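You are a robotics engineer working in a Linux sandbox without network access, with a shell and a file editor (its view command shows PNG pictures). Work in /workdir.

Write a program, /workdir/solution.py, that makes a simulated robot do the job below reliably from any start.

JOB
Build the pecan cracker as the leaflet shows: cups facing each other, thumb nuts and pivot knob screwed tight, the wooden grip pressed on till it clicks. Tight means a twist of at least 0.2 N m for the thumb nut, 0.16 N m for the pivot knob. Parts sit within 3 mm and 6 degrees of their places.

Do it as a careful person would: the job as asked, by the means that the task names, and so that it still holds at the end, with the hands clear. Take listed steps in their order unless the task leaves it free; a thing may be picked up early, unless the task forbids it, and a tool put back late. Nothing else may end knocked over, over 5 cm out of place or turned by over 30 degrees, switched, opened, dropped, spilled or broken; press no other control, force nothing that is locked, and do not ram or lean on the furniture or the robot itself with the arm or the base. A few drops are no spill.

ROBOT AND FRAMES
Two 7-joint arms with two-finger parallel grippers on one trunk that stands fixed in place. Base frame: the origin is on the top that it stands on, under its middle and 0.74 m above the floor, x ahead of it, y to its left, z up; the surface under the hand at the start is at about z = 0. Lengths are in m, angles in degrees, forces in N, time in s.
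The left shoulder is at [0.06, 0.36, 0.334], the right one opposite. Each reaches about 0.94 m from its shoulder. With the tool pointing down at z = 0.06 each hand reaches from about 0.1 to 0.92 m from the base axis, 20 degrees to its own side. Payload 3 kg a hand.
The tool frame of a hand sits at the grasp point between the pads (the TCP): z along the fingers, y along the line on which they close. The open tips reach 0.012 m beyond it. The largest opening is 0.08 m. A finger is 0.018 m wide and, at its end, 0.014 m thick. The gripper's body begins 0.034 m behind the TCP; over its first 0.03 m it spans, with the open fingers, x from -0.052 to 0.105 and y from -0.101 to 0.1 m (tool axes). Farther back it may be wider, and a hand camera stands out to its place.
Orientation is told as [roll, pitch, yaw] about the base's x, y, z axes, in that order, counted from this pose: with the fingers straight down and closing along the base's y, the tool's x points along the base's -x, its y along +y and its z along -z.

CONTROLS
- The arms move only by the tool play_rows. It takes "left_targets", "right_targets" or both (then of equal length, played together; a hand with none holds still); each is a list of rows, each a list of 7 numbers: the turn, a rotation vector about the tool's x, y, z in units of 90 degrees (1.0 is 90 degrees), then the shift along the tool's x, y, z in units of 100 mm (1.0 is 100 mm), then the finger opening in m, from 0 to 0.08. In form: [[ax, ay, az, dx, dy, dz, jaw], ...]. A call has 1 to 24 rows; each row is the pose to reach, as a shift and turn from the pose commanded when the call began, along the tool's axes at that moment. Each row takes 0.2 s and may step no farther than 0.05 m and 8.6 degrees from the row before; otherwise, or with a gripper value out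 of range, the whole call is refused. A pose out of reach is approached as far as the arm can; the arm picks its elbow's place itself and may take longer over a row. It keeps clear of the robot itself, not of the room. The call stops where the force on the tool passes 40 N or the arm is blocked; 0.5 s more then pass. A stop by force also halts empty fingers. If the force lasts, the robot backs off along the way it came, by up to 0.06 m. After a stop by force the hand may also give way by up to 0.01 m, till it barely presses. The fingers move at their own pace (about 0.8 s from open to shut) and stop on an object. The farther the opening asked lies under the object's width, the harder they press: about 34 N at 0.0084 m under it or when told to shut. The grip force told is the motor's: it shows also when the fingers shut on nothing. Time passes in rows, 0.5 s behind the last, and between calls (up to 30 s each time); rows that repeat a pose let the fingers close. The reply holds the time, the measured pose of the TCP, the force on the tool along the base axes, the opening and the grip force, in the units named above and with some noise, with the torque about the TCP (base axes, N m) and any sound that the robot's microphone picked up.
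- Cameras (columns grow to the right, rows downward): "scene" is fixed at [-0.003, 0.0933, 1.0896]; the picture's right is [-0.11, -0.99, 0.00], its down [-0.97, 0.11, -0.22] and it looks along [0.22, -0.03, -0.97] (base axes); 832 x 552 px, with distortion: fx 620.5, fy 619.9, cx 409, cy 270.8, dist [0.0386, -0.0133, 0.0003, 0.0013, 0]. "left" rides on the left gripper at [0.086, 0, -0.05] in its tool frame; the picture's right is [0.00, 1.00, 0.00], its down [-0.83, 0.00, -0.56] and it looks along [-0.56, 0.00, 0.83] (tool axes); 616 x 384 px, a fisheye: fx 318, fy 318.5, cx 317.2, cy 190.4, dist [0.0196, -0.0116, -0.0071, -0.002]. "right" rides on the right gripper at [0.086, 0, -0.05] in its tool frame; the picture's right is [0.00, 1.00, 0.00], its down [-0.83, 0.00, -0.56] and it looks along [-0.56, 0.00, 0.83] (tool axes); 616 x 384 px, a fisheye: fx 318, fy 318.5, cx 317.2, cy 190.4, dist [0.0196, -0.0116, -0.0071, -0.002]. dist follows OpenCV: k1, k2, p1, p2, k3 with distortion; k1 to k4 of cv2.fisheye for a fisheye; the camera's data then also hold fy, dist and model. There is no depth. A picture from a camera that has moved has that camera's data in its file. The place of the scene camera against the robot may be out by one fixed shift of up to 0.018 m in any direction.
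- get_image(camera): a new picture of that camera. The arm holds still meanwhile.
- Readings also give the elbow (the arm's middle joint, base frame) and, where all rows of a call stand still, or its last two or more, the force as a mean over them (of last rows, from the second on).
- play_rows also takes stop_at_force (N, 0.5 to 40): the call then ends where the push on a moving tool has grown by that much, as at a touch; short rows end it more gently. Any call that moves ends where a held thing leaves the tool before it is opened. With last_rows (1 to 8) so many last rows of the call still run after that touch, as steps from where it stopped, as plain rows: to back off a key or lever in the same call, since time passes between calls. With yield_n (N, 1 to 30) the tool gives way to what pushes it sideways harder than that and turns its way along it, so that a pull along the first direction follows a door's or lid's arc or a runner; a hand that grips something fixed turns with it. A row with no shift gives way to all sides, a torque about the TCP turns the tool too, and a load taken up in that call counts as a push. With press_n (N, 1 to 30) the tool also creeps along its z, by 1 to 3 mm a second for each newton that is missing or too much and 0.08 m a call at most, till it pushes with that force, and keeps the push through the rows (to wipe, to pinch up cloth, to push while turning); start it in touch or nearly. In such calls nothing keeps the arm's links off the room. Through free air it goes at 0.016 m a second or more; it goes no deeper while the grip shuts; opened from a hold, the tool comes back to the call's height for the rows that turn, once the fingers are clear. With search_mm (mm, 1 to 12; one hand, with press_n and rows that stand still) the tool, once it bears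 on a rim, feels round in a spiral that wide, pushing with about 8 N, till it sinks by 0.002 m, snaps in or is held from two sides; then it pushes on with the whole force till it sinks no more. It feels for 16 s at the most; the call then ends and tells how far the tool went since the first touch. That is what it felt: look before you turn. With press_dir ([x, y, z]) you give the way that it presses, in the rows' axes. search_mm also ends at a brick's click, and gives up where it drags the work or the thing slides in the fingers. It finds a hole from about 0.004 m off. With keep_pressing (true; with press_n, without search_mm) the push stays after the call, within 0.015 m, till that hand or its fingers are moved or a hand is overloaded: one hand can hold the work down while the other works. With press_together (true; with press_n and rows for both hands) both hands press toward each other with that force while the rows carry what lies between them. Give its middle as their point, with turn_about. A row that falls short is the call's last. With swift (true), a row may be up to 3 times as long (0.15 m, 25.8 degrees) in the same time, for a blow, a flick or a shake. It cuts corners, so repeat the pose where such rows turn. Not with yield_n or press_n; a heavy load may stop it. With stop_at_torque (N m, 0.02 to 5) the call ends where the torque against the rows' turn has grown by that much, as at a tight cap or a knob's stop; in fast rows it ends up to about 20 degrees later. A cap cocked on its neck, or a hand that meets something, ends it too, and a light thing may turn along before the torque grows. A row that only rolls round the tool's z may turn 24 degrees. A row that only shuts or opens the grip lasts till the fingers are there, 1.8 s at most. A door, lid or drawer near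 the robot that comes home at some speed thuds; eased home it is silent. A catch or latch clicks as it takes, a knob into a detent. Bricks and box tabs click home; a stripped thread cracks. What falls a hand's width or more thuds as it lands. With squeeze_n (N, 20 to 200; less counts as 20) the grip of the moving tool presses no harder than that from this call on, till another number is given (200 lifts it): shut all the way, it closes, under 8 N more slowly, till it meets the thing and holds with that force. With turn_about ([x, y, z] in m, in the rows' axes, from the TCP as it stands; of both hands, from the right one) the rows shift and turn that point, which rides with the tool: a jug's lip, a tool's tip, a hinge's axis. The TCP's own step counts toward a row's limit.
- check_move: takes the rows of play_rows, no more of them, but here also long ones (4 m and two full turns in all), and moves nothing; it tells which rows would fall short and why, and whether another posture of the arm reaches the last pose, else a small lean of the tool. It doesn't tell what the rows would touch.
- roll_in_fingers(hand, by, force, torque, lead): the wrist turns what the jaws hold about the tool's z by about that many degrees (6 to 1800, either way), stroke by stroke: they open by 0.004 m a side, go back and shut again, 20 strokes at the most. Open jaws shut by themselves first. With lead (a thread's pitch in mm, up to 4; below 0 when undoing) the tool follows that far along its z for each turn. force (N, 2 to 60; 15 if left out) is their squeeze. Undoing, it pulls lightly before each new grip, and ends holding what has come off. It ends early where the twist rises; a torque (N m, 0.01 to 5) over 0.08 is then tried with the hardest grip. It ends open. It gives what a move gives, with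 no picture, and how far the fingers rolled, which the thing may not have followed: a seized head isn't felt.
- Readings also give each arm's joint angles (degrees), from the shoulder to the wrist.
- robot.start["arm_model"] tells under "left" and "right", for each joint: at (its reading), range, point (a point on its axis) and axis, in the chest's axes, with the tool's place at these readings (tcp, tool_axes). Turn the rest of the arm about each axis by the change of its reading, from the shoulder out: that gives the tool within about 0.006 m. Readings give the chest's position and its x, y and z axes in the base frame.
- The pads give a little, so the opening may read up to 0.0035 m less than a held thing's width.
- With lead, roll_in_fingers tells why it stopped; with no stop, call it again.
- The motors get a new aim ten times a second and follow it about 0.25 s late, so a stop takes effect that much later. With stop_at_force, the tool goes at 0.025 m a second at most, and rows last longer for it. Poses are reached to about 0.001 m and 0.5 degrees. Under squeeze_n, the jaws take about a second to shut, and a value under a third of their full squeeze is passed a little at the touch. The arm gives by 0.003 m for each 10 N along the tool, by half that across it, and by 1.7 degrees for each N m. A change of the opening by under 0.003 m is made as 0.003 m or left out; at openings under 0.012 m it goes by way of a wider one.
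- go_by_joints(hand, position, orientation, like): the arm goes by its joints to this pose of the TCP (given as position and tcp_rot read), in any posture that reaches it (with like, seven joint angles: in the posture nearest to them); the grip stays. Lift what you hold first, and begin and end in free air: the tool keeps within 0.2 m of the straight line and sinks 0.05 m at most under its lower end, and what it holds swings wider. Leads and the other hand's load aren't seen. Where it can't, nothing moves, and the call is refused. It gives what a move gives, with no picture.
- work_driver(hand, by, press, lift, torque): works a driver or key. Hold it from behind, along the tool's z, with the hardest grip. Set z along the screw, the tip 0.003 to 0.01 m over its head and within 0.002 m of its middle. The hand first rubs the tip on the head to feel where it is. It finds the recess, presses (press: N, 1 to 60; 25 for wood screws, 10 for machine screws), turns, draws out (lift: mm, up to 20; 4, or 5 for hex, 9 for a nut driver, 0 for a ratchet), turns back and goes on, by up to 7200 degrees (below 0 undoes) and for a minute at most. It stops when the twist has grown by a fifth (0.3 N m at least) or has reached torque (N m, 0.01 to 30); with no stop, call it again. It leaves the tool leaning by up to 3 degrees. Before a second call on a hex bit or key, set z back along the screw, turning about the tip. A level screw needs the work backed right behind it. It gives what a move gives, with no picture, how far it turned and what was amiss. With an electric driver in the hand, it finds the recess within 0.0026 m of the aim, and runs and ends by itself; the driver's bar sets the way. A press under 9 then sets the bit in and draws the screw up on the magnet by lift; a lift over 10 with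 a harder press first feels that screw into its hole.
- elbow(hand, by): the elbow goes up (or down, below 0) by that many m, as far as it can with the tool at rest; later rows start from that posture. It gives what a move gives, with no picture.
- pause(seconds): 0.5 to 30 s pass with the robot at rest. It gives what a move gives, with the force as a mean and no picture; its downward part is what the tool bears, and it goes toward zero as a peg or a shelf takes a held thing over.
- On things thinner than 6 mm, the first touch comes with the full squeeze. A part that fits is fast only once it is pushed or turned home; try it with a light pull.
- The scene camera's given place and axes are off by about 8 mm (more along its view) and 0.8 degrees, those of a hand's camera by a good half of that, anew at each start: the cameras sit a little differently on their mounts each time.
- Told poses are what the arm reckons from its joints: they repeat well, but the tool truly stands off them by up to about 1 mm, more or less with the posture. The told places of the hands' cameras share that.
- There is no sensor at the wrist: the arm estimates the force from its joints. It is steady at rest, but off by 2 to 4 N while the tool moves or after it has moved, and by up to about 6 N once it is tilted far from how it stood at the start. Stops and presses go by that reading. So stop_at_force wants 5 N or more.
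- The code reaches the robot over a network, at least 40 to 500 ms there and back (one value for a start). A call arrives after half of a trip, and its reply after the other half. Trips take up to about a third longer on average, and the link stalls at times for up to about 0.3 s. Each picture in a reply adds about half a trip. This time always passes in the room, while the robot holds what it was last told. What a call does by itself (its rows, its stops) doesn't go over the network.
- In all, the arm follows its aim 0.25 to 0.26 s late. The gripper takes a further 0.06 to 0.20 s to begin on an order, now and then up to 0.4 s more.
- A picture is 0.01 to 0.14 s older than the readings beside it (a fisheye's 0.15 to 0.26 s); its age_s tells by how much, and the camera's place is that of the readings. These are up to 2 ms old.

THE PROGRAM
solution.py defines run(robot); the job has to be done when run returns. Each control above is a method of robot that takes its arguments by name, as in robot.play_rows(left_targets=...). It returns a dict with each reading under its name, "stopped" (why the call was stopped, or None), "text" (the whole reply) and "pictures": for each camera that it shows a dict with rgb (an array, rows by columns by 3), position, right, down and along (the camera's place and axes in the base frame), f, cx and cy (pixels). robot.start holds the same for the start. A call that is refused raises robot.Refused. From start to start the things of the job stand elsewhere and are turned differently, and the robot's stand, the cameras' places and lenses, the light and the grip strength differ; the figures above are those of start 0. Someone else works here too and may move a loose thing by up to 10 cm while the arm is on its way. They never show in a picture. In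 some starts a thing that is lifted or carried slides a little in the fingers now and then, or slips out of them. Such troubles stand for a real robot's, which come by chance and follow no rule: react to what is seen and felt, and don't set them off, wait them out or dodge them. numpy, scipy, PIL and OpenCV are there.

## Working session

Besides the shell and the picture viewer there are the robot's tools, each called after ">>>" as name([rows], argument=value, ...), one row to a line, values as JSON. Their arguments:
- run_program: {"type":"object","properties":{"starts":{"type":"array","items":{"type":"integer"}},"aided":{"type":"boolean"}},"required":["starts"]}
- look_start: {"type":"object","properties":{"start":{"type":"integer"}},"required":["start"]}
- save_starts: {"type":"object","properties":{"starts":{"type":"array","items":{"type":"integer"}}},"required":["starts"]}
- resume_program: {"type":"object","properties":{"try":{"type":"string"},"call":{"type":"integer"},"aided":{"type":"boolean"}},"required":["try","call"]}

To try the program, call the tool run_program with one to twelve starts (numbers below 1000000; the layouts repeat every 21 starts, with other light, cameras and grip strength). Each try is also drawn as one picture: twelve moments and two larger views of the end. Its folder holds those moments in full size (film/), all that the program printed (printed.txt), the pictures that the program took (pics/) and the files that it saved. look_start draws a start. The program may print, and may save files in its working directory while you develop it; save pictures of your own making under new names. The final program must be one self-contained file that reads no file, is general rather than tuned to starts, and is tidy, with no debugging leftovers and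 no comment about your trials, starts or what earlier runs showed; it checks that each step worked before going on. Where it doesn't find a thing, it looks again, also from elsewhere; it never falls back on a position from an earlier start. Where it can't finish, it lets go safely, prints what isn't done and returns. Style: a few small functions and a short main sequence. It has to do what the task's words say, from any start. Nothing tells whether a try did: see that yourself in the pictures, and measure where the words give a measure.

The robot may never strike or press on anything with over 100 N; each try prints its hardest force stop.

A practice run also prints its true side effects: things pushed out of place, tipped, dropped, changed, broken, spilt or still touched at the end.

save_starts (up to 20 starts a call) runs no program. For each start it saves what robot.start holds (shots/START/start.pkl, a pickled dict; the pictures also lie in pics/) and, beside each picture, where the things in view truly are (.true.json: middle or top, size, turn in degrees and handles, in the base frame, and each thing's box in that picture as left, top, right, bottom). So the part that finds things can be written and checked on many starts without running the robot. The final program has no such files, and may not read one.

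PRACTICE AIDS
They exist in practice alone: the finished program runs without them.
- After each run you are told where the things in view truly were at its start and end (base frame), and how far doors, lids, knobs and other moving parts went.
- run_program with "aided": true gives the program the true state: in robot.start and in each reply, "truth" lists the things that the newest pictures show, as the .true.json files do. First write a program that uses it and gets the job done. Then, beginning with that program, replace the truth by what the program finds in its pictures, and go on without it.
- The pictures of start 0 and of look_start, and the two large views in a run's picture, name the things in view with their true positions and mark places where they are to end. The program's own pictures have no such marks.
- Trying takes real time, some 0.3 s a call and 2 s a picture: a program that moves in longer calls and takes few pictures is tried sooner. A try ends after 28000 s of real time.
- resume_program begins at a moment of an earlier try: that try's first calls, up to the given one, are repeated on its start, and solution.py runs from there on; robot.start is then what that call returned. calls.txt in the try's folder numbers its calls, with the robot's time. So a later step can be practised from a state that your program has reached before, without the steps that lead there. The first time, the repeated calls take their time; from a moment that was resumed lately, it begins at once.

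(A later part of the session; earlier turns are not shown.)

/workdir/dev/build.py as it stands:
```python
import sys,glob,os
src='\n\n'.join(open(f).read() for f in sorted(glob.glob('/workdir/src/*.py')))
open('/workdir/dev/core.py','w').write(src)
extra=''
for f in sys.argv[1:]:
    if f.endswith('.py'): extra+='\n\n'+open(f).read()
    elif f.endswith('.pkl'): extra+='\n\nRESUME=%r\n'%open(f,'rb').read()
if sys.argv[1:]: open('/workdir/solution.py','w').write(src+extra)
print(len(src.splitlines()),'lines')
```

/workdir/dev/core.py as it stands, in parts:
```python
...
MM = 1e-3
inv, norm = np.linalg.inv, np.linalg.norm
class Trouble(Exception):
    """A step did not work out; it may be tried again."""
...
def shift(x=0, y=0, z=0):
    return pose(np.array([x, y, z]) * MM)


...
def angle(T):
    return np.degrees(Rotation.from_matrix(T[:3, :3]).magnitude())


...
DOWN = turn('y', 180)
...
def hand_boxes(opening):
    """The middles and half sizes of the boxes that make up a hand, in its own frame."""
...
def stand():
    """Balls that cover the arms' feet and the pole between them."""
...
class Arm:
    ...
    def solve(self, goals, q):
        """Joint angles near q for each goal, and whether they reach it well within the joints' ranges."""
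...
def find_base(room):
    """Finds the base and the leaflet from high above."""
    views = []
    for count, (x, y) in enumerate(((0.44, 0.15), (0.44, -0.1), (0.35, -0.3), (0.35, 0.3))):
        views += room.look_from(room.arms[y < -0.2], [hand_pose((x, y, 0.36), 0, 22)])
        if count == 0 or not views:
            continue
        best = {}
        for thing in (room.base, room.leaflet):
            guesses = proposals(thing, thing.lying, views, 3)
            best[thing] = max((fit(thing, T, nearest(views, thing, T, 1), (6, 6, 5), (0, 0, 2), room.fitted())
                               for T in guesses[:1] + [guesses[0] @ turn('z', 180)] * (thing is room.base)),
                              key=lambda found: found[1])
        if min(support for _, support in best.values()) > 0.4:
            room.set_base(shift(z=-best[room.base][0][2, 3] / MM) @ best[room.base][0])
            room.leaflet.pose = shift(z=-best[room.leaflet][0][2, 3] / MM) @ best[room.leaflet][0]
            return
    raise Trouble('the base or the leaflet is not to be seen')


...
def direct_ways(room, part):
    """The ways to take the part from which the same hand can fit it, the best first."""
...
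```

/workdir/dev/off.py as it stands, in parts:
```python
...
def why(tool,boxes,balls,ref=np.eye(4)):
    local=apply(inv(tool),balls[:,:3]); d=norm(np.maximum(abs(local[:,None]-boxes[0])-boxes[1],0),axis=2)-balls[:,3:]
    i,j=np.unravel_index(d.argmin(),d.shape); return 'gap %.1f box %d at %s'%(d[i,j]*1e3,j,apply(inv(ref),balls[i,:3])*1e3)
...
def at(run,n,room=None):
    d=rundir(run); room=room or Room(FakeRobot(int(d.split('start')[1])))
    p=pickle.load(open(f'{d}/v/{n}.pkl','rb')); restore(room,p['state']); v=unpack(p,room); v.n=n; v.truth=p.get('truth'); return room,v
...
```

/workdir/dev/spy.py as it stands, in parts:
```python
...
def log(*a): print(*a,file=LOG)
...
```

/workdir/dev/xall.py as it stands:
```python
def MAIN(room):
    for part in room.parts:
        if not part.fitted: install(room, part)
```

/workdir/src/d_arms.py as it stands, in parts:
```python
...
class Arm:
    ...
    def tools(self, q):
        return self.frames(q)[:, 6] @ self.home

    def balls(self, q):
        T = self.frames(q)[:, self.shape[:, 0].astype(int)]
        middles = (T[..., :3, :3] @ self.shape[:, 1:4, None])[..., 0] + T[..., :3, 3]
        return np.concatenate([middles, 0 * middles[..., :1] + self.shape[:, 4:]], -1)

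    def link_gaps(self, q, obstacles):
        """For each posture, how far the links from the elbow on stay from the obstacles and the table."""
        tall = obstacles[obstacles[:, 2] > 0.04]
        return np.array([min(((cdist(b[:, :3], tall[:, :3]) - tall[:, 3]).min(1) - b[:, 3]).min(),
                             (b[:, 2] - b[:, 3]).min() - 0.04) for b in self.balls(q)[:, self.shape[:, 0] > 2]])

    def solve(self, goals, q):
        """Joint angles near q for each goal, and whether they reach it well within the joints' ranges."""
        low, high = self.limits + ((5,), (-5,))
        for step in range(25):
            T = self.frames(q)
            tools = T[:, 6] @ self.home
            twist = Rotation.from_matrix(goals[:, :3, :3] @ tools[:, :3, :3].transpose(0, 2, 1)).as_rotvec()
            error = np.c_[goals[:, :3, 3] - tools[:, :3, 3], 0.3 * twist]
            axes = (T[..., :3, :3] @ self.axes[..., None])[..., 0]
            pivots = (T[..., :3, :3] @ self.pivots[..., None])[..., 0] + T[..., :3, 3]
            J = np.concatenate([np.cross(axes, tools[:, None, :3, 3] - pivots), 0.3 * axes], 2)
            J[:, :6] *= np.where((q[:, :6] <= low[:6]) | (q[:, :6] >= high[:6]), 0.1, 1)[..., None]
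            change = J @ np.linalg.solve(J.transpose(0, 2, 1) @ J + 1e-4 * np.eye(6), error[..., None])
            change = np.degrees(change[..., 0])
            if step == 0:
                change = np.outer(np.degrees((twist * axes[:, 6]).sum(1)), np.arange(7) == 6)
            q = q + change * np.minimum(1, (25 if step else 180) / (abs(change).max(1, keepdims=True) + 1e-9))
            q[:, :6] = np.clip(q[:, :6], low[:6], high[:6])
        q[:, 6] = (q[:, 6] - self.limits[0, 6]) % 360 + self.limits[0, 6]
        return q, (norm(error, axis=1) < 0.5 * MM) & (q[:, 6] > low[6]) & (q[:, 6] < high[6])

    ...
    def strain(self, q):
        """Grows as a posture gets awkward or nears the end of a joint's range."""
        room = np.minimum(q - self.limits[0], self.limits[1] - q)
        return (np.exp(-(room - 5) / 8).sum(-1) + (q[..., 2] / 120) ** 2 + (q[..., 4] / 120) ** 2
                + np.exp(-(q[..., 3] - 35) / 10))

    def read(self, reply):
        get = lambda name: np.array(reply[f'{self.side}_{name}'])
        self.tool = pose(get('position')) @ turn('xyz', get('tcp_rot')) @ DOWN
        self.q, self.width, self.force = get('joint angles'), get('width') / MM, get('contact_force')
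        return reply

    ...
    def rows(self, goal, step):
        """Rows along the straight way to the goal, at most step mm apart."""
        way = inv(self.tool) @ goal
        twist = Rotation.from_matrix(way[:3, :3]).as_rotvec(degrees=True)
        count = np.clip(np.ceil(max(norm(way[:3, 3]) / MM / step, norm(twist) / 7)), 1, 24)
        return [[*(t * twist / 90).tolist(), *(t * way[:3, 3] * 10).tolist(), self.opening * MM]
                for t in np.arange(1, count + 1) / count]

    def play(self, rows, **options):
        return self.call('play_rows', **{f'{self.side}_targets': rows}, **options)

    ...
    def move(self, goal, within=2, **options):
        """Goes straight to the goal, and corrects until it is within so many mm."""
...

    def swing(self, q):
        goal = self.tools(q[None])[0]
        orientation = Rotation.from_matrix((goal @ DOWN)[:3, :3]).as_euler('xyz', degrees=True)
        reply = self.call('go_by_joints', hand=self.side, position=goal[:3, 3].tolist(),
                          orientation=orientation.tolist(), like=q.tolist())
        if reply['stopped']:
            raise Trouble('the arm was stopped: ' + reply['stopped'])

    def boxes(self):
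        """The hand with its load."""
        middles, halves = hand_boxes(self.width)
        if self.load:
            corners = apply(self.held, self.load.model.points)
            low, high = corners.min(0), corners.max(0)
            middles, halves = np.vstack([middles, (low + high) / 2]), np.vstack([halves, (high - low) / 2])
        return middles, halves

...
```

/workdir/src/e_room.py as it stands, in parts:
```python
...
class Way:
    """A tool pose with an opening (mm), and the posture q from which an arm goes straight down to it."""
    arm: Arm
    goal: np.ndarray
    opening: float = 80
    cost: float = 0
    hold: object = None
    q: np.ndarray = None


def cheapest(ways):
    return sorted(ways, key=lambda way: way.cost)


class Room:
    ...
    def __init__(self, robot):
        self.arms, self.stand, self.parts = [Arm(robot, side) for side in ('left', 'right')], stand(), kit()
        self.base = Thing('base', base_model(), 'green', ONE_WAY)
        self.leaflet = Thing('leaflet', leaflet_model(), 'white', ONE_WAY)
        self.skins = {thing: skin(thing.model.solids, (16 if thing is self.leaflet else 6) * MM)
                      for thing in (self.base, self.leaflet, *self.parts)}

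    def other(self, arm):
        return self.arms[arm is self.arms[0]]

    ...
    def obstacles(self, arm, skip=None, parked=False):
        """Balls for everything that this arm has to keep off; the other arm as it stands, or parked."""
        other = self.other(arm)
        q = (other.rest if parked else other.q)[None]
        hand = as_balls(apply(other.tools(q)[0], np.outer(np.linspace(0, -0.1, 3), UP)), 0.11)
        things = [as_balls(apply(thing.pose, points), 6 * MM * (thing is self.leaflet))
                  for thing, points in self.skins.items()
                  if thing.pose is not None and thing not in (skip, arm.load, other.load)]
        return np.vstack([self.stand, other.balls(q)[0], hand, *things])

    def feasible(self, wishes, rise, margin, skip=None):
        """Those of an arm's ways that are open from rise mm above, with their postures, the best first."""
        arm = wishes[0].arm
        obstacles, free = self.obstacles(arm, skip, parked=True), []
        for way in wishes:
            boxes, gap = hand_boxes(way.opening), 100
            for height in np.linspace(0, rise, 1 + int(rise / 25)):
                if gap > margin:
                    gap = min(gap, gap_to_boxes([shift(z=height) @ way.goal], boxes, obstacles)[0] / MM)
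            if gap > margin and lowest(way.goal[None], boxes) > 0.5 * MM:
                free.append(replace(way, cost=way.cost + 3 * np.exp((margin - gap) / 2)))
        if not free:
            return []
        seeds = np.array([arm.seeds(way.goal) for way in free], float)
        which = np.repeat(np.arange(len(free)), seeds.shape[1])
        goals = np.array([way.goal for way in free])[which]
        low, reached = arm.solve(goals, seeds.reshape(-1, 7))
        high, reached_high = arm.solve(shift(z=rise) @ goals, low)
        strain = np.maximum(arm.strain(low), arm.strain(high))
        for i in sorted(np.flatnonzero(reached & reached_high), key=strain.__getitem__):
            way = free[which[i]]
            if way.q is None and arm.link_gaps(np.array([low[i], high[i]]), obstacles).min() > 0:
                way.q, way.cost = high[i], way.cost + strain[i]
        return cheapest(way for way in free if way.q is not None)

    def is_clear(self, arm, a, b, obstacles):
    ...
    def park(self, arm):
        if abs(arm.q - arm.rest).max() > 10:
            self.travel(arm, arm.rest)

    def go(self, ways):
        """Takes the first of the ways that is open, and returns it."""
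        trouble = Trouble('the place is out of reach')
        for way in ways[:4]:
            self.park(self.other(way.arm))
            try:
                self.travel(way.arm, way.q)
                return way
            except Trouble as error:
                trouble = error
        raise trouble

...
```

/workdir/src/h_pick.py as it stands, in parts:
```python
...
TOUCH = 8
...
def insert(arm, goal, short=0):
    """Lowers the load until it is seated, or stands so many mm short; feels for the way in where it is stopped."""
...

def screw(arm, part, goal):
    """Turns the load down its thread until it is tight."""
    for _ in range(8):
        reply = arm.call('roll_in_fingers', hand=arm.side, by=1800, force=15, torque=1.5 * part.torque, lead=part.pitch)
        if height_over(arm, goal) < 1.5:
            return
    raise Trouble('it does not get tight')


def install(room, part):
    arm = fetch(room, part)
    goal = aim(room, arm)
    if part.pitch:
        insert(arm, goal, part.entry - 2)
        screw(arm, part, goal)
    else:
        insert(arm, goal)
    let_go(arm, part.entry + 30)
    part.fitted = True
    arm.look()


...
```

```bash
cd /workdir && cut -c1-200 runs/015_start0/log.txt | grep -v "@ \[3[23]" | head -70
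```

```text
    > 75 114s l go_by_joints   @ [419.8 499.8 420.3] [0.1, -0.1, 0.2] w56.8 F [0.4, -1.3, -1.0] 
(241, 309, 91) 25 gap 40 link -25 [[68.61 42.96  7.31 92.13 -7.01 45.36 53.9 ]]
  REFUSED 77 go_by_joints it found no way there; nothing moved
(241, 309, 91) 115 gap 30 link -25 [[ 68.61  42.95   7.31  92.14  -7.01  45.35 -36.1 ]]
  REFUSED 78 go_by_joints it found no way there; nothing moved
(241, 309, 150) 25 gap 40 link -29 [[67.51 37.34  8.75 92.32 -6.84 50.86 53.8 ]]
  REFUSED 79 go_by_joints it found no way there; nothing moved
(241, 309, 150) 115 gap 6 link -29 [[ 67.51  37.33   8.75  92.34  -6.84  50.86 -36.2 ]]
  REFUSED 80 go_by_joints it found no way there; nothing moved
(241, 280, 91) 25 gap 41 link -6 [[ 67.51  38.64   7.36 100.02  -6.9   41.78  53.42]]
  REFUSED 81 go_by_joints it found no way there; nothing moved
(241, 280, 91) 115 gap 48 link -6 [[ 67.51  38.63   7.36 100.03  -6.9   41.77 -36.58]]
  REFUSED 82 go_by_joints it found no way there; nothing moved
(241, 250, 91) 25 gap 50 link 17 [[ 66.47  34.53   7.32 107.46  -6.68  38.41  52.75]]
    > 83 119s r go_by_joints   @ [240.6 249.6  90.6] [-0.1, 0.1, 25.0] w80.0 F [-3.2, 1.5, 0.7] 
(241, 250, 91) 115 gap 56 link 16 [[ 67.77  34.44   5.96 107.5   -5.44  38.33 -38.05]]
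    > 85 123s r go_by_joints   @ [240.6 249.8  91.2] [-0.2, 0.2, 115.0] w80.0 F [-2.7, 1.8, 1.3] 
(300, 309, 130) 25 gap 96 link 4 [[69.55 41.88  0.89 87.07 -0.77 51.05 45.68]]
  REFUSED 87 go_by_joints it found no way there; nothing moved
(300, 309, 130) 115 gap 65 link 4 [[ 69.55  41.87   0.89  87.09  -0.77  51.04 -44.32]]
  REFUSED 88 go_by_joints it found no way there; nothing moved
(200, 200, 90) 25 gap 44 link 35 [[ 73.15  26.8    2.72 121.24  -2.32  32.01  52.54]]
    > 89 127s r go_by_joints   @ [200.1 199.9  90.5] [-0.2, 0.1, 24.9] w80.0 F [-2.8, 0.8, 0.8] 
(200, 200, 90) 115 gap 69 link 35 [[ 70.85  26.87   4.95 121.23  -4.22  32.06 -36.16]]
    > 91 133s r go_by_joints   @ [200.2 200.4  89.8] [0.0, 0.1, 114.8] w80.0 F [-1.3, -0.4, 1.5] 
(150, 150, 90) 25 gap 57 link 44 [[ 73.51  19.88   6.   133.64  -4.55  26.65  58.2 ]]
    > 93 137s r go_by_joints   @ [150.  150.3  90. ] [-0.3, -0.3, 24.9] w80.0 F [-1.3, 1.5, 1.8] 
(150, 150, 90) 115 gap 63 link 44 [[ 70.78  20.     8.53 133.62  -6.48  26.73 -30.42]]
    > 95 142s r go_by_joints   @ [150.2 149.7  89.7] [-0.1, 0.2, 114.9] w80.0 F [-2.0, -0.2, 1.4] 
(120, 190, 90) 25 gap 12 link -4 [[ 76.68  24.06   6.73 126.35  -5.51  29.85  62.6 ]]
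  REFUSED 97 go_by_joints it found no way there; nothing moved
(120, 190, 90) 115 gap 55 link -4 [[ 76.68  24.05   6.73 126.36  -5.51  29.84 -27.4 ]]
  REFUSED 98 go_by_joints it found no way there; nothing moved
(130, 60, 90) 25 gap 23 link 16 [[ 72.82   9.53   7.02 151.25  -3.5   19.32  58.04]]
    > 99 146s r go_by_joints   @ [129.7  59.7  89.8] [-0.1, 0.0, 24.9] w80.0 F [-1.4, 0.3, 1.8] 
(130, 60, 90) 115 gap 10 link 18 [[ 69.44   9.61  10.09 151.24  -5.06  19.36 -30.83]]
    > 101 150s r go_by_joints   @ [129.7  60.   89.3] [-0.2, -0.1, 114.9] w80.0 F [-2.0, 0.3, 0.8] 
(160, -220, 90) 25 gap 17 link 46 [[ 95.95 -65.96 -58.13 169.   -67.52  57.2   72.29]]
    > 103 155s r go_by_joints   @ [ 287.6 -110.6  254.8] [10.0, -16.0, 18.0] w80.0 F [-1.5, 0.3, 0.6] 
(160, -220, 90) 115 gap 9 link 48 [[  10.64  -79.62   69.66  169.     78.94   72.62 -104.93]]
    > 105 162s r go_by_joints   @ [183.8 -55.7 223.1] [-13.2, -7.4, 124.4] w80.0 F [-2.2, 1.6, -0.1] 
real 32 s cpu 1 s
base [353.9  50.8  -0. ] [ -0.1   0.  -89.9]
shell pan [1.  0.2 0.6] [  0.4   0.4 180. ]
```

```bash
cd /workdir && python3 - <<'EOF'
p='src/d_arms.py'; s=open(p).read()
old=s[s.index("    def swing(self, q):"):s.index("    def boxes(self):")]
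new='''    def swing(self, q):
        """Goes to the posture by the joints; where that is refused, the tool follows the same path in rows."""
        path = self.tools(np.linspace(self.q, q, 2 + int(abs(q - self.q).max() / 20)))
        orientation = Rotation.from_matrix((path[-1] @ DOWN)[:3, :3]).as_euler('xyz', degrees=True)
        try:
            reply = self.read(self.robot.go_by_joints(hand=self.side, position=path[-1, :3, 3].tolist(),
                                                      orientation=orientation.tolist(), like=q.tolist()))
        except self.robot.Refused:
            for goal in path[1:]:
                self.move(goal)
        else:
            if reply['stopped']:
                raise Trouble('the arm was stopped')

'''
s=s.replace(old,new)
open(p,'w').write(s)
p='src/e_room.py'; s=open(p).read()
s=s.replace("other.balls(q)[0], hand, *things]","other.balls(q)[0] + (0, 0, 0, 0.01), hand, *things]")
s=s.replace("for way in ways[:4]:","for way in ways[:6]:")
open(p,'w').write(s)
p='src/h_pick.py'; s=open(p).read()
s=s.replace('''def screw(''','''def settle(arm, mm):
    """Rubs the load to and fro under a light push, so that it drops in all round."""
    arm.play([[0, 0, 0, x * mm / 100, y * mm / 100, 0, 0] for x, y in ((1, 0), (-1, 0), (0, 1), (0, -1), (0, 0))
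              for _ in range(4)], press_n=6)


def screw(''')
s=s.replace('''        insert(arm, goal)
''','''        insert(arm, goal)
        if part.name == 'shell pan':
            settle(arm, 2)
''')
open(p,'w').write(s)
EOF
python3 dev/build.py dev/spy.py dev/xall.py runs/012_start0/v/state48.pkl
cat > dev/lg.sh <<'EOF'
#!/bin/bash
# lg.sh run [pattern to start from]
f=$(ls -d /workdir/runs/$1* | head -1)/log.txt
sed -n "/${2:-.}/,\$p" $f | grep -v "^    look\|go_by_joints   @" | sed -e 's/stopped in row \([0-9]*\) ([a-z]* hand): the force on the tool changed by as much as was asked; the commanded pose now lies on the row.s line, as far along as the tool got/TOUCH/' -e "s/{'stop_at_force': 8}/sf/" -e 's/play_rows //' -e 's/  */ /g' | grep -v '^ File\|^ [~^]*$' | cut -c1-${W:-420} | head -${N:-150}
EOF
chmod +x dev/lg.sh
```

```text
1255 lines
```

>>> resume_program(try="012_start0", call=48, aided=true)

```text
start 0: the program ran to its end; ended at 134 s after 40 calls; force stops 0; side effects: none; picture: runs/016_start0/film.png
truly, at the start (base frame, m): cracker base middle [0.355, 0.05, 0.038], turned -90.0 degrees; shell pan middle [0.456, 0.353, 0.006], turned -99.0 degrees; anvil block middle [0.239, 0.307, 0.016], turned -154.0 degrees; ram bar middle [0.147, 0.066, 0.017], turned 159.0 degrees; keeper plate middle [0.117, 0.19, 0.004], turned 15.0 degrees; pivot spacer middle [0.235, -0.095, 0.01], turned -140.0 degrees; cracker lever middle [0.312, -0.176, 0.013], turned -76.0 degrees; toggle link middle [0.514, -0.288, 0.004], turned 125.0 degrees; shell guard middle [0.293, 0.393, 0.029], turned -109.0 degrees; thumb nut middle [0.488, 0.179, 0.007], turned 45.0 degrees; thumb nut middle [0.464, 0.11, 0.007], turned 91.0 degrees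; thumb nut middle [0.411, 0.277, 0.007], turned -102.0 degrees; pivot knob middle [0.174, -0.038, 0.008], turned 146.0 degrees; lever grip middle [0.026, -0.18, 0.014], turned -23.0 degrees; leaflet middle [0.631, 0.02, 0.133], turned -90.0 degrees
truly, at the end (base frame, m): cracker base middle [0.355, 0.05, 0.038], turned -90.0 degrees; shell pan middle [0.355, 0.105, 0.033], turned -90.0 degrees; anvil block middle [0.239, 0.307, 0.016], turned -154.0 degrees; ram bar middle [0.147, 0.066, 0.017], turned 159.0 degrees; keeper plate middle [0.117, 0.19, 0.004], turned 15.0 degrees; pivot spacer middle [0.235, -0.095, 0.01], turned -140.0 degrees; cracker lever middle [0.312, -0.176, 0.013], turned -76.0 degrees; toggle link middle [0.514, -0.288, 0.004], turned 125.0 degrees; shell guard middle [0.293, 0.393, 0.029], turned -109.0 degrees; thumb nut middle [0.488, 0.179, 0.007], turned 45.0 degrees; thumb nut middle [0.464, 0.11, 0.007], turned 91.0 degrees; thumb nut middle [0.411, 0.277, 0.007], turned -102.0 degrees; pivot knob middle [0.174, -0.038, 0.008], turned 146.0 degrees; lever grip middle [0.026, -0.18, 0.014], turned -23.0 degrees
EXC Trouble('the hand met something')
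```

```bash
cd /workdir && dev/lg.sh 016 "insert"
```

```text
# 71 insert left
 > 72 109s l 5x[0. 0. 9.4] sf @ [371.7 105. 44.1] [0.0, -0.1, 0.2] w48.7 F [1.0, -0.2, 2.0] 
 > 73 114s l 20x[0. 0. 0.] {'press_n': 6} @ [372.4 104.7 44.1] [0.0, -0.4, 0.2] w48.7 F [0.6, -1.7, 5.6] 
# 73 let_go left
 > 74 115s l 1x[-0. -0. 0.] @ [372.4 105.1 44.1] [0.1, -0.5, 0.2] w56.8 F [0.7, -0.4, -0.3] 
 > 75 116s l 5x[ -0.3 0.1 -35. ] @ [372.1 105.2 77.2] [-0.3, -0.2, 0.1] w56.8 F [1.1, 0.9, -0.8] 
# 76 install anvil
 direct_ways anvil 2 [('l', 3.7, 58), ('l', 5.3, 49)] 0.3s
# 76 pick anvil
 REFUSED 77 go_by_joints it found no way there; nothing moved
 > 78 119s l 4x[-22.9 9.2 -24.4] @ [394.6 115.3 101. ] [0.3, -7.5, -21.3] w56.8 F [-0.2, 1.2, -0.5] 
 > 79 120s l 4x[-10.8 16.1 -22.2] @ [407.5 127.3 125.3] [6.2, -13.3, -43.5] w56.8 F [0.8, -0.5, -0.7] 
 > 80 122s l 4x[ 10. 14.8 -14.5] @ [406.9 145.7 138.3] [14.4, -13.8, -67.4] w56.8 F [0.9, -0.5, -0.6] 
 > 81 123s l 4x[30.3 -2.6 -8.8] @ [391.2 172.5 138.4] [19.6, -7.5, -89.9] w56.8 F [1.2, 1.0, 1.8] 
 > 82 124s l 4x[ 38.3 -34. -3.6] @ [358. 209.1 125.8] [19.0, 0.8, -111.7] w56.8 F [1.6, 0.1, 0.4] 
 > 83 128s l 4x[ 24.9 -67.1 -1.4] @ [307.3 256.1 105.6] [10.3, 4.6, -133.3] w56.8 F [1.2, -0.9, 0.6] 
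 > 84 130s l 5x[ -7.7 -85.8 -1.3] @ [240.9 309.7 91.2] [0.1, -0.3, -154.5] w56.8 F [0.7, 0.9, -0.8] 
 > 85 131s l 1x[ 0. -0. 0.] @ [241.1 309.5 91.3] [0.1, -0.3, -154.3] w56.8 F [0.4, 1.0, -0.8] 
 fit anvil [86] (4, 4, 0.5) -> 0.76 moved [ 0.8 -0.1 -0.2] [-0. 0. -0.2]
 merit anvil 0.76
 > 87 132s l 3x[0.7 0.6 8.6] sf @ [242. 309.1 82.4] [-0.2, 0.4, -154.4] w56.8 F [1.1, 0.5, 3.2] 
 > 88 134s l 15x[-0.3 0.1 56.7] sf @ [242. 309.1 68.8] [-0.1, 0.4, -154.4] w56.8 F [0.4, -0.4, -0.1] stops so far: 1 | stopped in row 5 (left hand): the arm was blocked (arm near the robot's body); the commanded pose is now the measured one
!! TROUBLE in pick anvil : the hand met something
!! TROUBLE in install anvil : the hand met something
Traceback (most recent call last):
<run_path>.Trouble: the hand met something

real 47 s cpu 3 s
base [354. 50.6 0.3] [ -0.1 0. -90.1]
shell pan [ 0. 0.5 -1.3] [ -0.5 -0.2 180. ]
```

```bash
cd /workdir && cat > /tmp/q.py <<'EOF'
import sys; sys.path.insert(0,'/workdir/dev')
from off import *
room,v=at('016',86); a=v.arm; print(a.q, a.limits, a.shape.round(3))
def selfgap(q):
    b=a.balls(q[None])[0]; J=a.shape[:,0]
    own=b[J<=2]; far=b[J>=4]
    D=cdist(far[:,:3],own[:,:3])-far[:,3:]-own[:,3]
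    print(q,'links',(D.min(1)*1e3).round(),'stand',((cdist(far[:,:3],room.stand[:,:3])-far[:,3:]).min(1)*1e3).round(),why(a.tools(q[None])[0],hand_boxes(57),own),why(a.tools(q[None])[0],hand_boxes(57),room.stand))
selfgap(a.q)
for dz in (-22,-65):
    q,ok=a.solve((shift(z=dz)@a.tool)[None],a.q[None]); print(ok); selfgap(q[0])
print([w.q for w in direct_ways(room,room.parts[1])])
EOF
export OPENBLAS_NUM_THREADS=1; python3 /tmp/q.py
```

```text
[ -90.    -8.9   92.9  165.3 -147.4  -17.    -2.9] [[-164.  -99. -164.    6. -164.  -33. -209.]
 [ 164.   99.  164.  174.  164.  179.  119.]] [[1.   0.06 0.29 0.33 0.06]
 [1.   0.06 0.33 0.33 0.06]
 [1.   0.06 0.36 0.33 0.06]
 [1.   0.06 0.4  0.33 0.06]
 [1.   0.06 0.43 0.33 0.06]
 [2.   0.06 0.36 0.33 0.07]
 [2.   0.06 0.36 0.37 0.07]
 [2.   0.06 0.36 0.41 0.07]
 [2.   0.06 0.36 0.45 0.07]
 [2.   0.06 0.36 0.49 0.07]
 [2.   0.06 0.36 0.53 0.07]
 [2.   0.06 0.36 0.57 0.07]
 [2.   0.06 0.36 0.61 0.07]
 [2.   0.06 0.36 0.65 0.07]
 [3.   0.14 0.3  0.65 0.06]
 [3.   0.14 0.34 0.65 0.06]
 [3.   0.14 0.38 0.65 0.06]
 [3.   0.14 0.42 0.65 0.06]
 [4.   0.14 0.36 0.65 0.07]
 [4.   0.18 0.36 0.63 0.07]
 [4.   0.22 0.35 0.61 0.07]
 [4.   0.26 0.35 0.59 0.07]
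 [4.   0.3  0.35 0.57 0.07]
 [4.   0.34 0.35 0.55 0.07]
 [4.   0.38 0.35 0.54 0.07]
 [4.   0.41 0.35 0.52 0.07]
 [4.   0.45 0.35 0.5  0.07]
 [4.   0.49 0.34 0.48 0.07]
 [4.   0.49 0.27 0.48 0.06]
 [4.   0.49 0.31 0.48 0.06]
 [4.   0.49 0.34 0.48 0.06]
 [4.   0.49 0.38 0.48 0.06]
 [4.   0.5  0.42 0.48 0.06]
 [5.   0.58 0.34 0.44 0.05]
 [5.   0.58 0.34 0.48 0.05]
 [5.   0.58 0.34 0.52 0.05]]
[ -90.    -8.9   92.9  165.3 -147.4  -17.    -2.9] links [102. 101. 104. 107. 110.  93.  72.  58.  55.  61.  49.  58.  74.  95. 121.  30.  14.   9.] stand [268. 233. 201. 173. 149. 133. 124. 125. 128. 131. 116. 128. 144. 166. 189.  79.  79.  79.] gap 40.4 box 5 at [129.9  359.89 334.  ] gap 39.7 box 5 at [117.01 367.51 196.77]
[ True]
[-118.18   -9.46  116.63  167.36 -134.5   -12.18  -20.42] links [ 94.  94.  96.  98. 100.  85.  65.  53.  51.  59.  25.  46.  72. 102. 134.  62.  43.  33.] stand [257. 222. 190. 162. 139. 123. 116. 116. 116. 115.  85. 105. 128. 155. 185.  78.  79.  79.] gap 64.9 box 5 at [121.61 392.95 334.  ] gap 39.6 box 5 at [117.01 367.51 177.42]
[False]
[-159.    -14.44  159.    164.07 -136.2    -4.86  -16.94] links [ 95.  95.  99. 103. 108. 113. 118. 112. 112. 121.  79. 105. 134. 165. 197. 119. 100.  87.] stand [263. 231. 202. 177. 157. 145. 140. 135. 130. 125.  95. 115. 138. 164. 193.  85.  86.  87.] gap 115.9 box 5 at [ 72.45 392.57 334.  ] gap 43.4 box 5 at [118. 363. 140.]
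[array([ -84.57,  -15.06,   83.02,  169.  , -129.86,  -19.63,  -24.63]), array([ -84.57,  -15.06,   83.02,  169.  , -129.86,  -19.63,  -24.63])]
```

View /workdir/runs/016_start0/film.png

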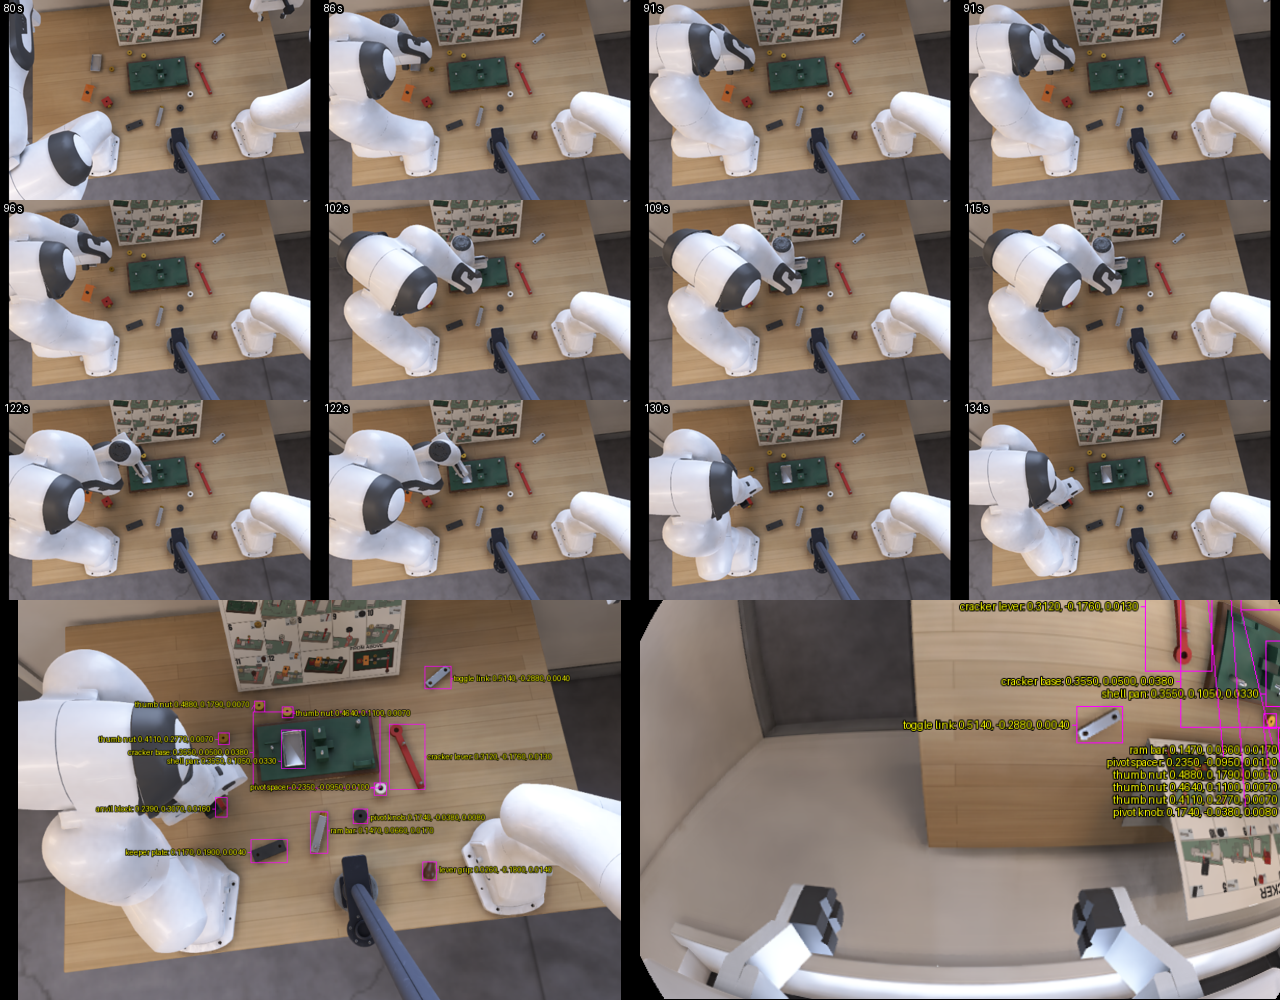

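```bash
cd /workdir && python3 - <<'EOF'
p='src/d_arms.py'; s=open(p).read()
old=s[s.index("    def link_gaps(self"):s.index("    def solve(self")]
new='''    def link_gaps(self, q, obstacles):
        """For each posture, how far the links from the elbow on stay from the obstacles, the table and the shoulder."""
        tall, joints, gaps = obstacles[obstacles[:, 2] > 0.04], self.shape[:, 0], []
        for balls in self.balls(q):
            others, links = np.vstack([tall, balls[joints == 1] + (0, 0, 0, 0.02)]), balls[joints > 2]
            nearest = np.minimum((cdist(links[:, :3], others[:, :3]) - others[:, 3]).min(1), links[:, 2] - 0.04)
            gaps.append((nearest - links[:, 3]).min())
        return np.array(gaps)

'''
s=s.replace(old,new)
open(p,'w').write(s)
p='src/e_room.py'; s=open(p).read()
s=s.replace("other.balls(q)[0] + (0, 0, 0, 0.01), hand, *things]","other.balls(q)[0], hand, *things]")
s=s.replace("""        for i in sorted(np.flatnonzero(reached & reached_high), key=strain.__getitem__):
            way = free[which[i]]
            if way.q is None and arm.link_gaps(np.array([low[i], high[i]]), obstacles).min() > 0:
                way.q, way.cost = high[i], way.cost + strain[i]
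        return cheapest(way for way in free if way.q is not None)
""","""        best = {}
        for i in sorted(np.flatnonzero(reached & reached_high & (abs(high - low).max(1) < 30)), key=strain.__getitem__):
            way = free[which[i]]
            if which[i] not in best or way.cost + strain[i] < best[which[i]].cost - 0.2:
                gap = arm.link_gaps(np.array([low[i], high[i]]), obstacles).min() / MM
                cost = way.cost + strain[i] + 2.5 * (np.exp(-gap / 10) + sum(map(way.is_like, self.tried)))
                if gap > 0 and (which[i] not in best or cost < best[which[i]].cost):
                    best[which[i]] = replace(way, q=high[i], cost=cost)
        return cheapest(best.values())
""")
s=s.replace("""    q: np.ndarray = None

""","""    q: np.ndarray = None

    def is_like(self, other):
        off = inv(self.goal) @ other.goal
        return self.arm is other.arm and norm(off[:3, 3]) < 0.02 and angle(off) < 25

""")
s=s.replace("""                      for thing in (self.base, self.leaflet, *self.parts)}
""","""                      for thing in (self.base, self.leaflet, *self.parts)}
        self.tried = []
""")
s=s.replace("""            self.park(self.other(way.arm))
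""","""            self.park(self.other(way.arm))
            self.tried.append(way)
""")
open(p,'w').write(s)
p='src/h_pick.py'; s=open(p).read()
s=s.replace('''    part.fitted = True
''','''    part.fitted, room.tried = True, []
''')
open(p,'w').write(s)
EOF
python3 dev/build.py; cat dev/t4.py; export OPENBLAS_NUM_THREADS=1; time python3 dev/t4.py | cut -c1-250
```

```text
1268 lines
from off import *
for st in [int(a) for a in sys.argv[1:]] or range(21):
    room=Room(FakeRobot(st)); set_truth(room,st); t0=time.time(); line=''
    for p in room.parts:
        n=p.name.split()[-1][:4]
        if p.pose is None: line+=f' {n}?'
        else:
            W=direct_ways(room,p)
            if W: line+=f" {n}:{W[0].arm.side[0]}{W[0].cost:.1f}"*int(W[0].cost>4)
            else:
                R=rough_ways(room,p); s=any(seat_ways(room,a,p,h) for a in room.arms for h in fitting_holds(p))
                line+=f' {n.upper()}:'+(f'[{R[0].arm.side[0]}{R[0].cost:.1f}]' if R else '[NONE]')+('' if s else 'NOSEAT')
        p.pose=room.seat(p); p.fitted=True
    print(st,line,'%.0fs'%(time.time()-t0),flush=True)
0  RAM:[r0.7] PLAT:[r0.9] LEVE:[l2.2] GRIP:[l2.2] 23s
1  ANVI:[r1.4] NUT:[r0.9] NUT:[r2.4] LEVE:[l2.0] GUAR:[l2.2] 27s
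2  NUT:[r1.1] LEVE:[l1.2] KNOB:[l2.4] GUAR:[l1.7] 22s
3  PLAT:[l1.2] NUT:[r1.0] NUT:[l3.3] LEVE:[r1.7] 21s
4  PLAT:[l0.8] SPAC:[r2.5] LEVE:[r1.0] 23s
5  ANVI:[l1.9] PLAT:[r1.0] NUT:[r1.2] LEVE:[l5.8] 29s
6  PAN:[r4.9] ram:r4.3 LINK:[r1.9] 21s
7  PLAT:[l1.3] NUT:[r1.5] NUT:[r2.8] LINK:[r1.9] 26s
8  ANVI:[r0.3] RAM:[l0.7] LEVE:[l2.3] KNOB:[l1.6] LINK:[r2.2] GRIP:[l1.9] 28s
9  RAM:[r0.9] PLAT:[l2.4] SPAC:[r1.7] LINK:[r2.2] 22s
10  ANVI:[r0.9] NUT:[r1.1] LINK:[r3.1] GRIP:[l0.3] GUAR:[l2.4] 24s
11  pan:r4.1 ANVI:[r1.0] NUT:[r1.0] 19s
12  PAN:[r1.4] RAM:[r2.5] LEVE:[l2.0] 19s
13  LINK:[l4.3] GRIP:[l2.0] GUAR:[r1.6] 23s
14  PLAT:[l1.2] NUT:[l2.5] SPAC:[l1.6] LEVE:[r1.4] KNOB:[r1.6] GRIP:[r2.7] 33s
15  PLAT:[l2.1] NUT:[r3.1] 22s
16  PAN:[l0.4] ANVI:[l0.9] RAM:[l3.5] PLAT:[r0.6] NUT:[l1.7] GRIP:[NONE] GUAR:[l2.9] 33s
17  anvi? RAM:[l1.3] PLAT:[l1.5] LEVE:[l0.7] link? 22s
18  PAN:[l2.4] ANVI:[l2.5] RAM:[r6.2] NUT:[r1.8] 35s
19  PLAT:[l7.8] SPAC:[l2.8] LEVE:[r1.3] KNOB:[r2.4] GRIP:[r0.3] 33s
20  ANVI:[r3.2] RAM:[r6.5] PLAT:[l1.1] GRIP:[l0.8] 43s
real	9m11.544s
user	9m2.634s
sys	0m6.155s
```

```bash
cd /workdir && python3 dev/build.py dev/spy.py dev/xall.py runs/016_start0/v/state76.pkl
```

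```text
1268 lines
```

>>> resume_program(try="016_start0", call=76, aided=true)

```text
start 0: the program ran to its end; ended at 1171 s after 299 calls; force stops 0; side effects: none; picture: runs/017_start0/film.png
truly, at the start (base frame, m): cracker base middle [0.355, 0.05, 0.038], turned -90.0 degrees; shell pan middle [0.456, 0.353, 0.006], turned -99.0 degrees; anvil block middle [0.239, 0.307, 0.016], turned -154.0 degrees; ram bar middle [0.147, 0.066, 0.017], turned 159.0 degrees; keeper plate middle [0.117, 0.19, 0.004], turned 15.0 degrees; pivot spacer middle [0.235, -0.095, 0.01], turned -140.0 degrees; cracker lever middle [0.312, -0.176, 0.013], turned -76.0 degrees; toggle link middle [0.514, -0.288, 0.004], turned 125.0 degrees; shell guard middle [0.293, 0.393, 0.029], turned -109.0 degrees; thumb nut middle [0.488, 0.179, 0.007], turned 45.0 degrees; thumb nut middle [0.464, 0.11, 0.007], turned 91.0 degrees; thumb nut middle [0.411, 0.277, 0.007], turned -102.0 degrees; pivot knob middle [0.174, -0.038, 0.008], turned 146.0 degrees; lever grip middle [0.026, -0.18, 0.014], turned -23.0 degrees; leaflet middle [0.631, 0.02, 0.133], turned -90.0 degrees
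truly, at the end (base frame, m): cracker base middle [0.355, 0.047, 0.038], turned -90.0 degrees; shell pan middle [0.355, 0.101, 0.033], turned -90.0 degrees; anvil block middle [0.354, 0.145, 0.043], turned -90.0 degrees; ram bar middle [0.356, 0.031, 0.056], turned -90.0 degrees; keeper plate middle [0.354, 0.034, 0.062], turned 90.0 degrees; pivot spacer middle [0.398, -0.063, 0.037], turned -1.0 degrees; cracker lever middle [0.326, -0.071, 0.06], turned -84.0 degrees; toggle link middle [0.514, -0.288, 0.004], turned 125.0 degrees; shell guard middle [0.293, 0.393, 0.029], turned -109.0 degrees; thumb nut middle [0.383, 0.034, 0.073], turned -17.0 degrees; thumb nut middle [0.327, 0.033, 0.073], turned 63.0 degrees; thumb nut middle [0.355, 0.151, 0.067], turned 69.0 degrees; pivot knob middle [0.398, -0.063, 0.066], turned -84.0 degrees; lever grip middle [0.026, -0.18, 0.014], turned -23.0 degrees; leaflet middle [0.631, 0.02, 0.133], turned -90.0 degrees
EXC Trouble('it does not get tight')
```

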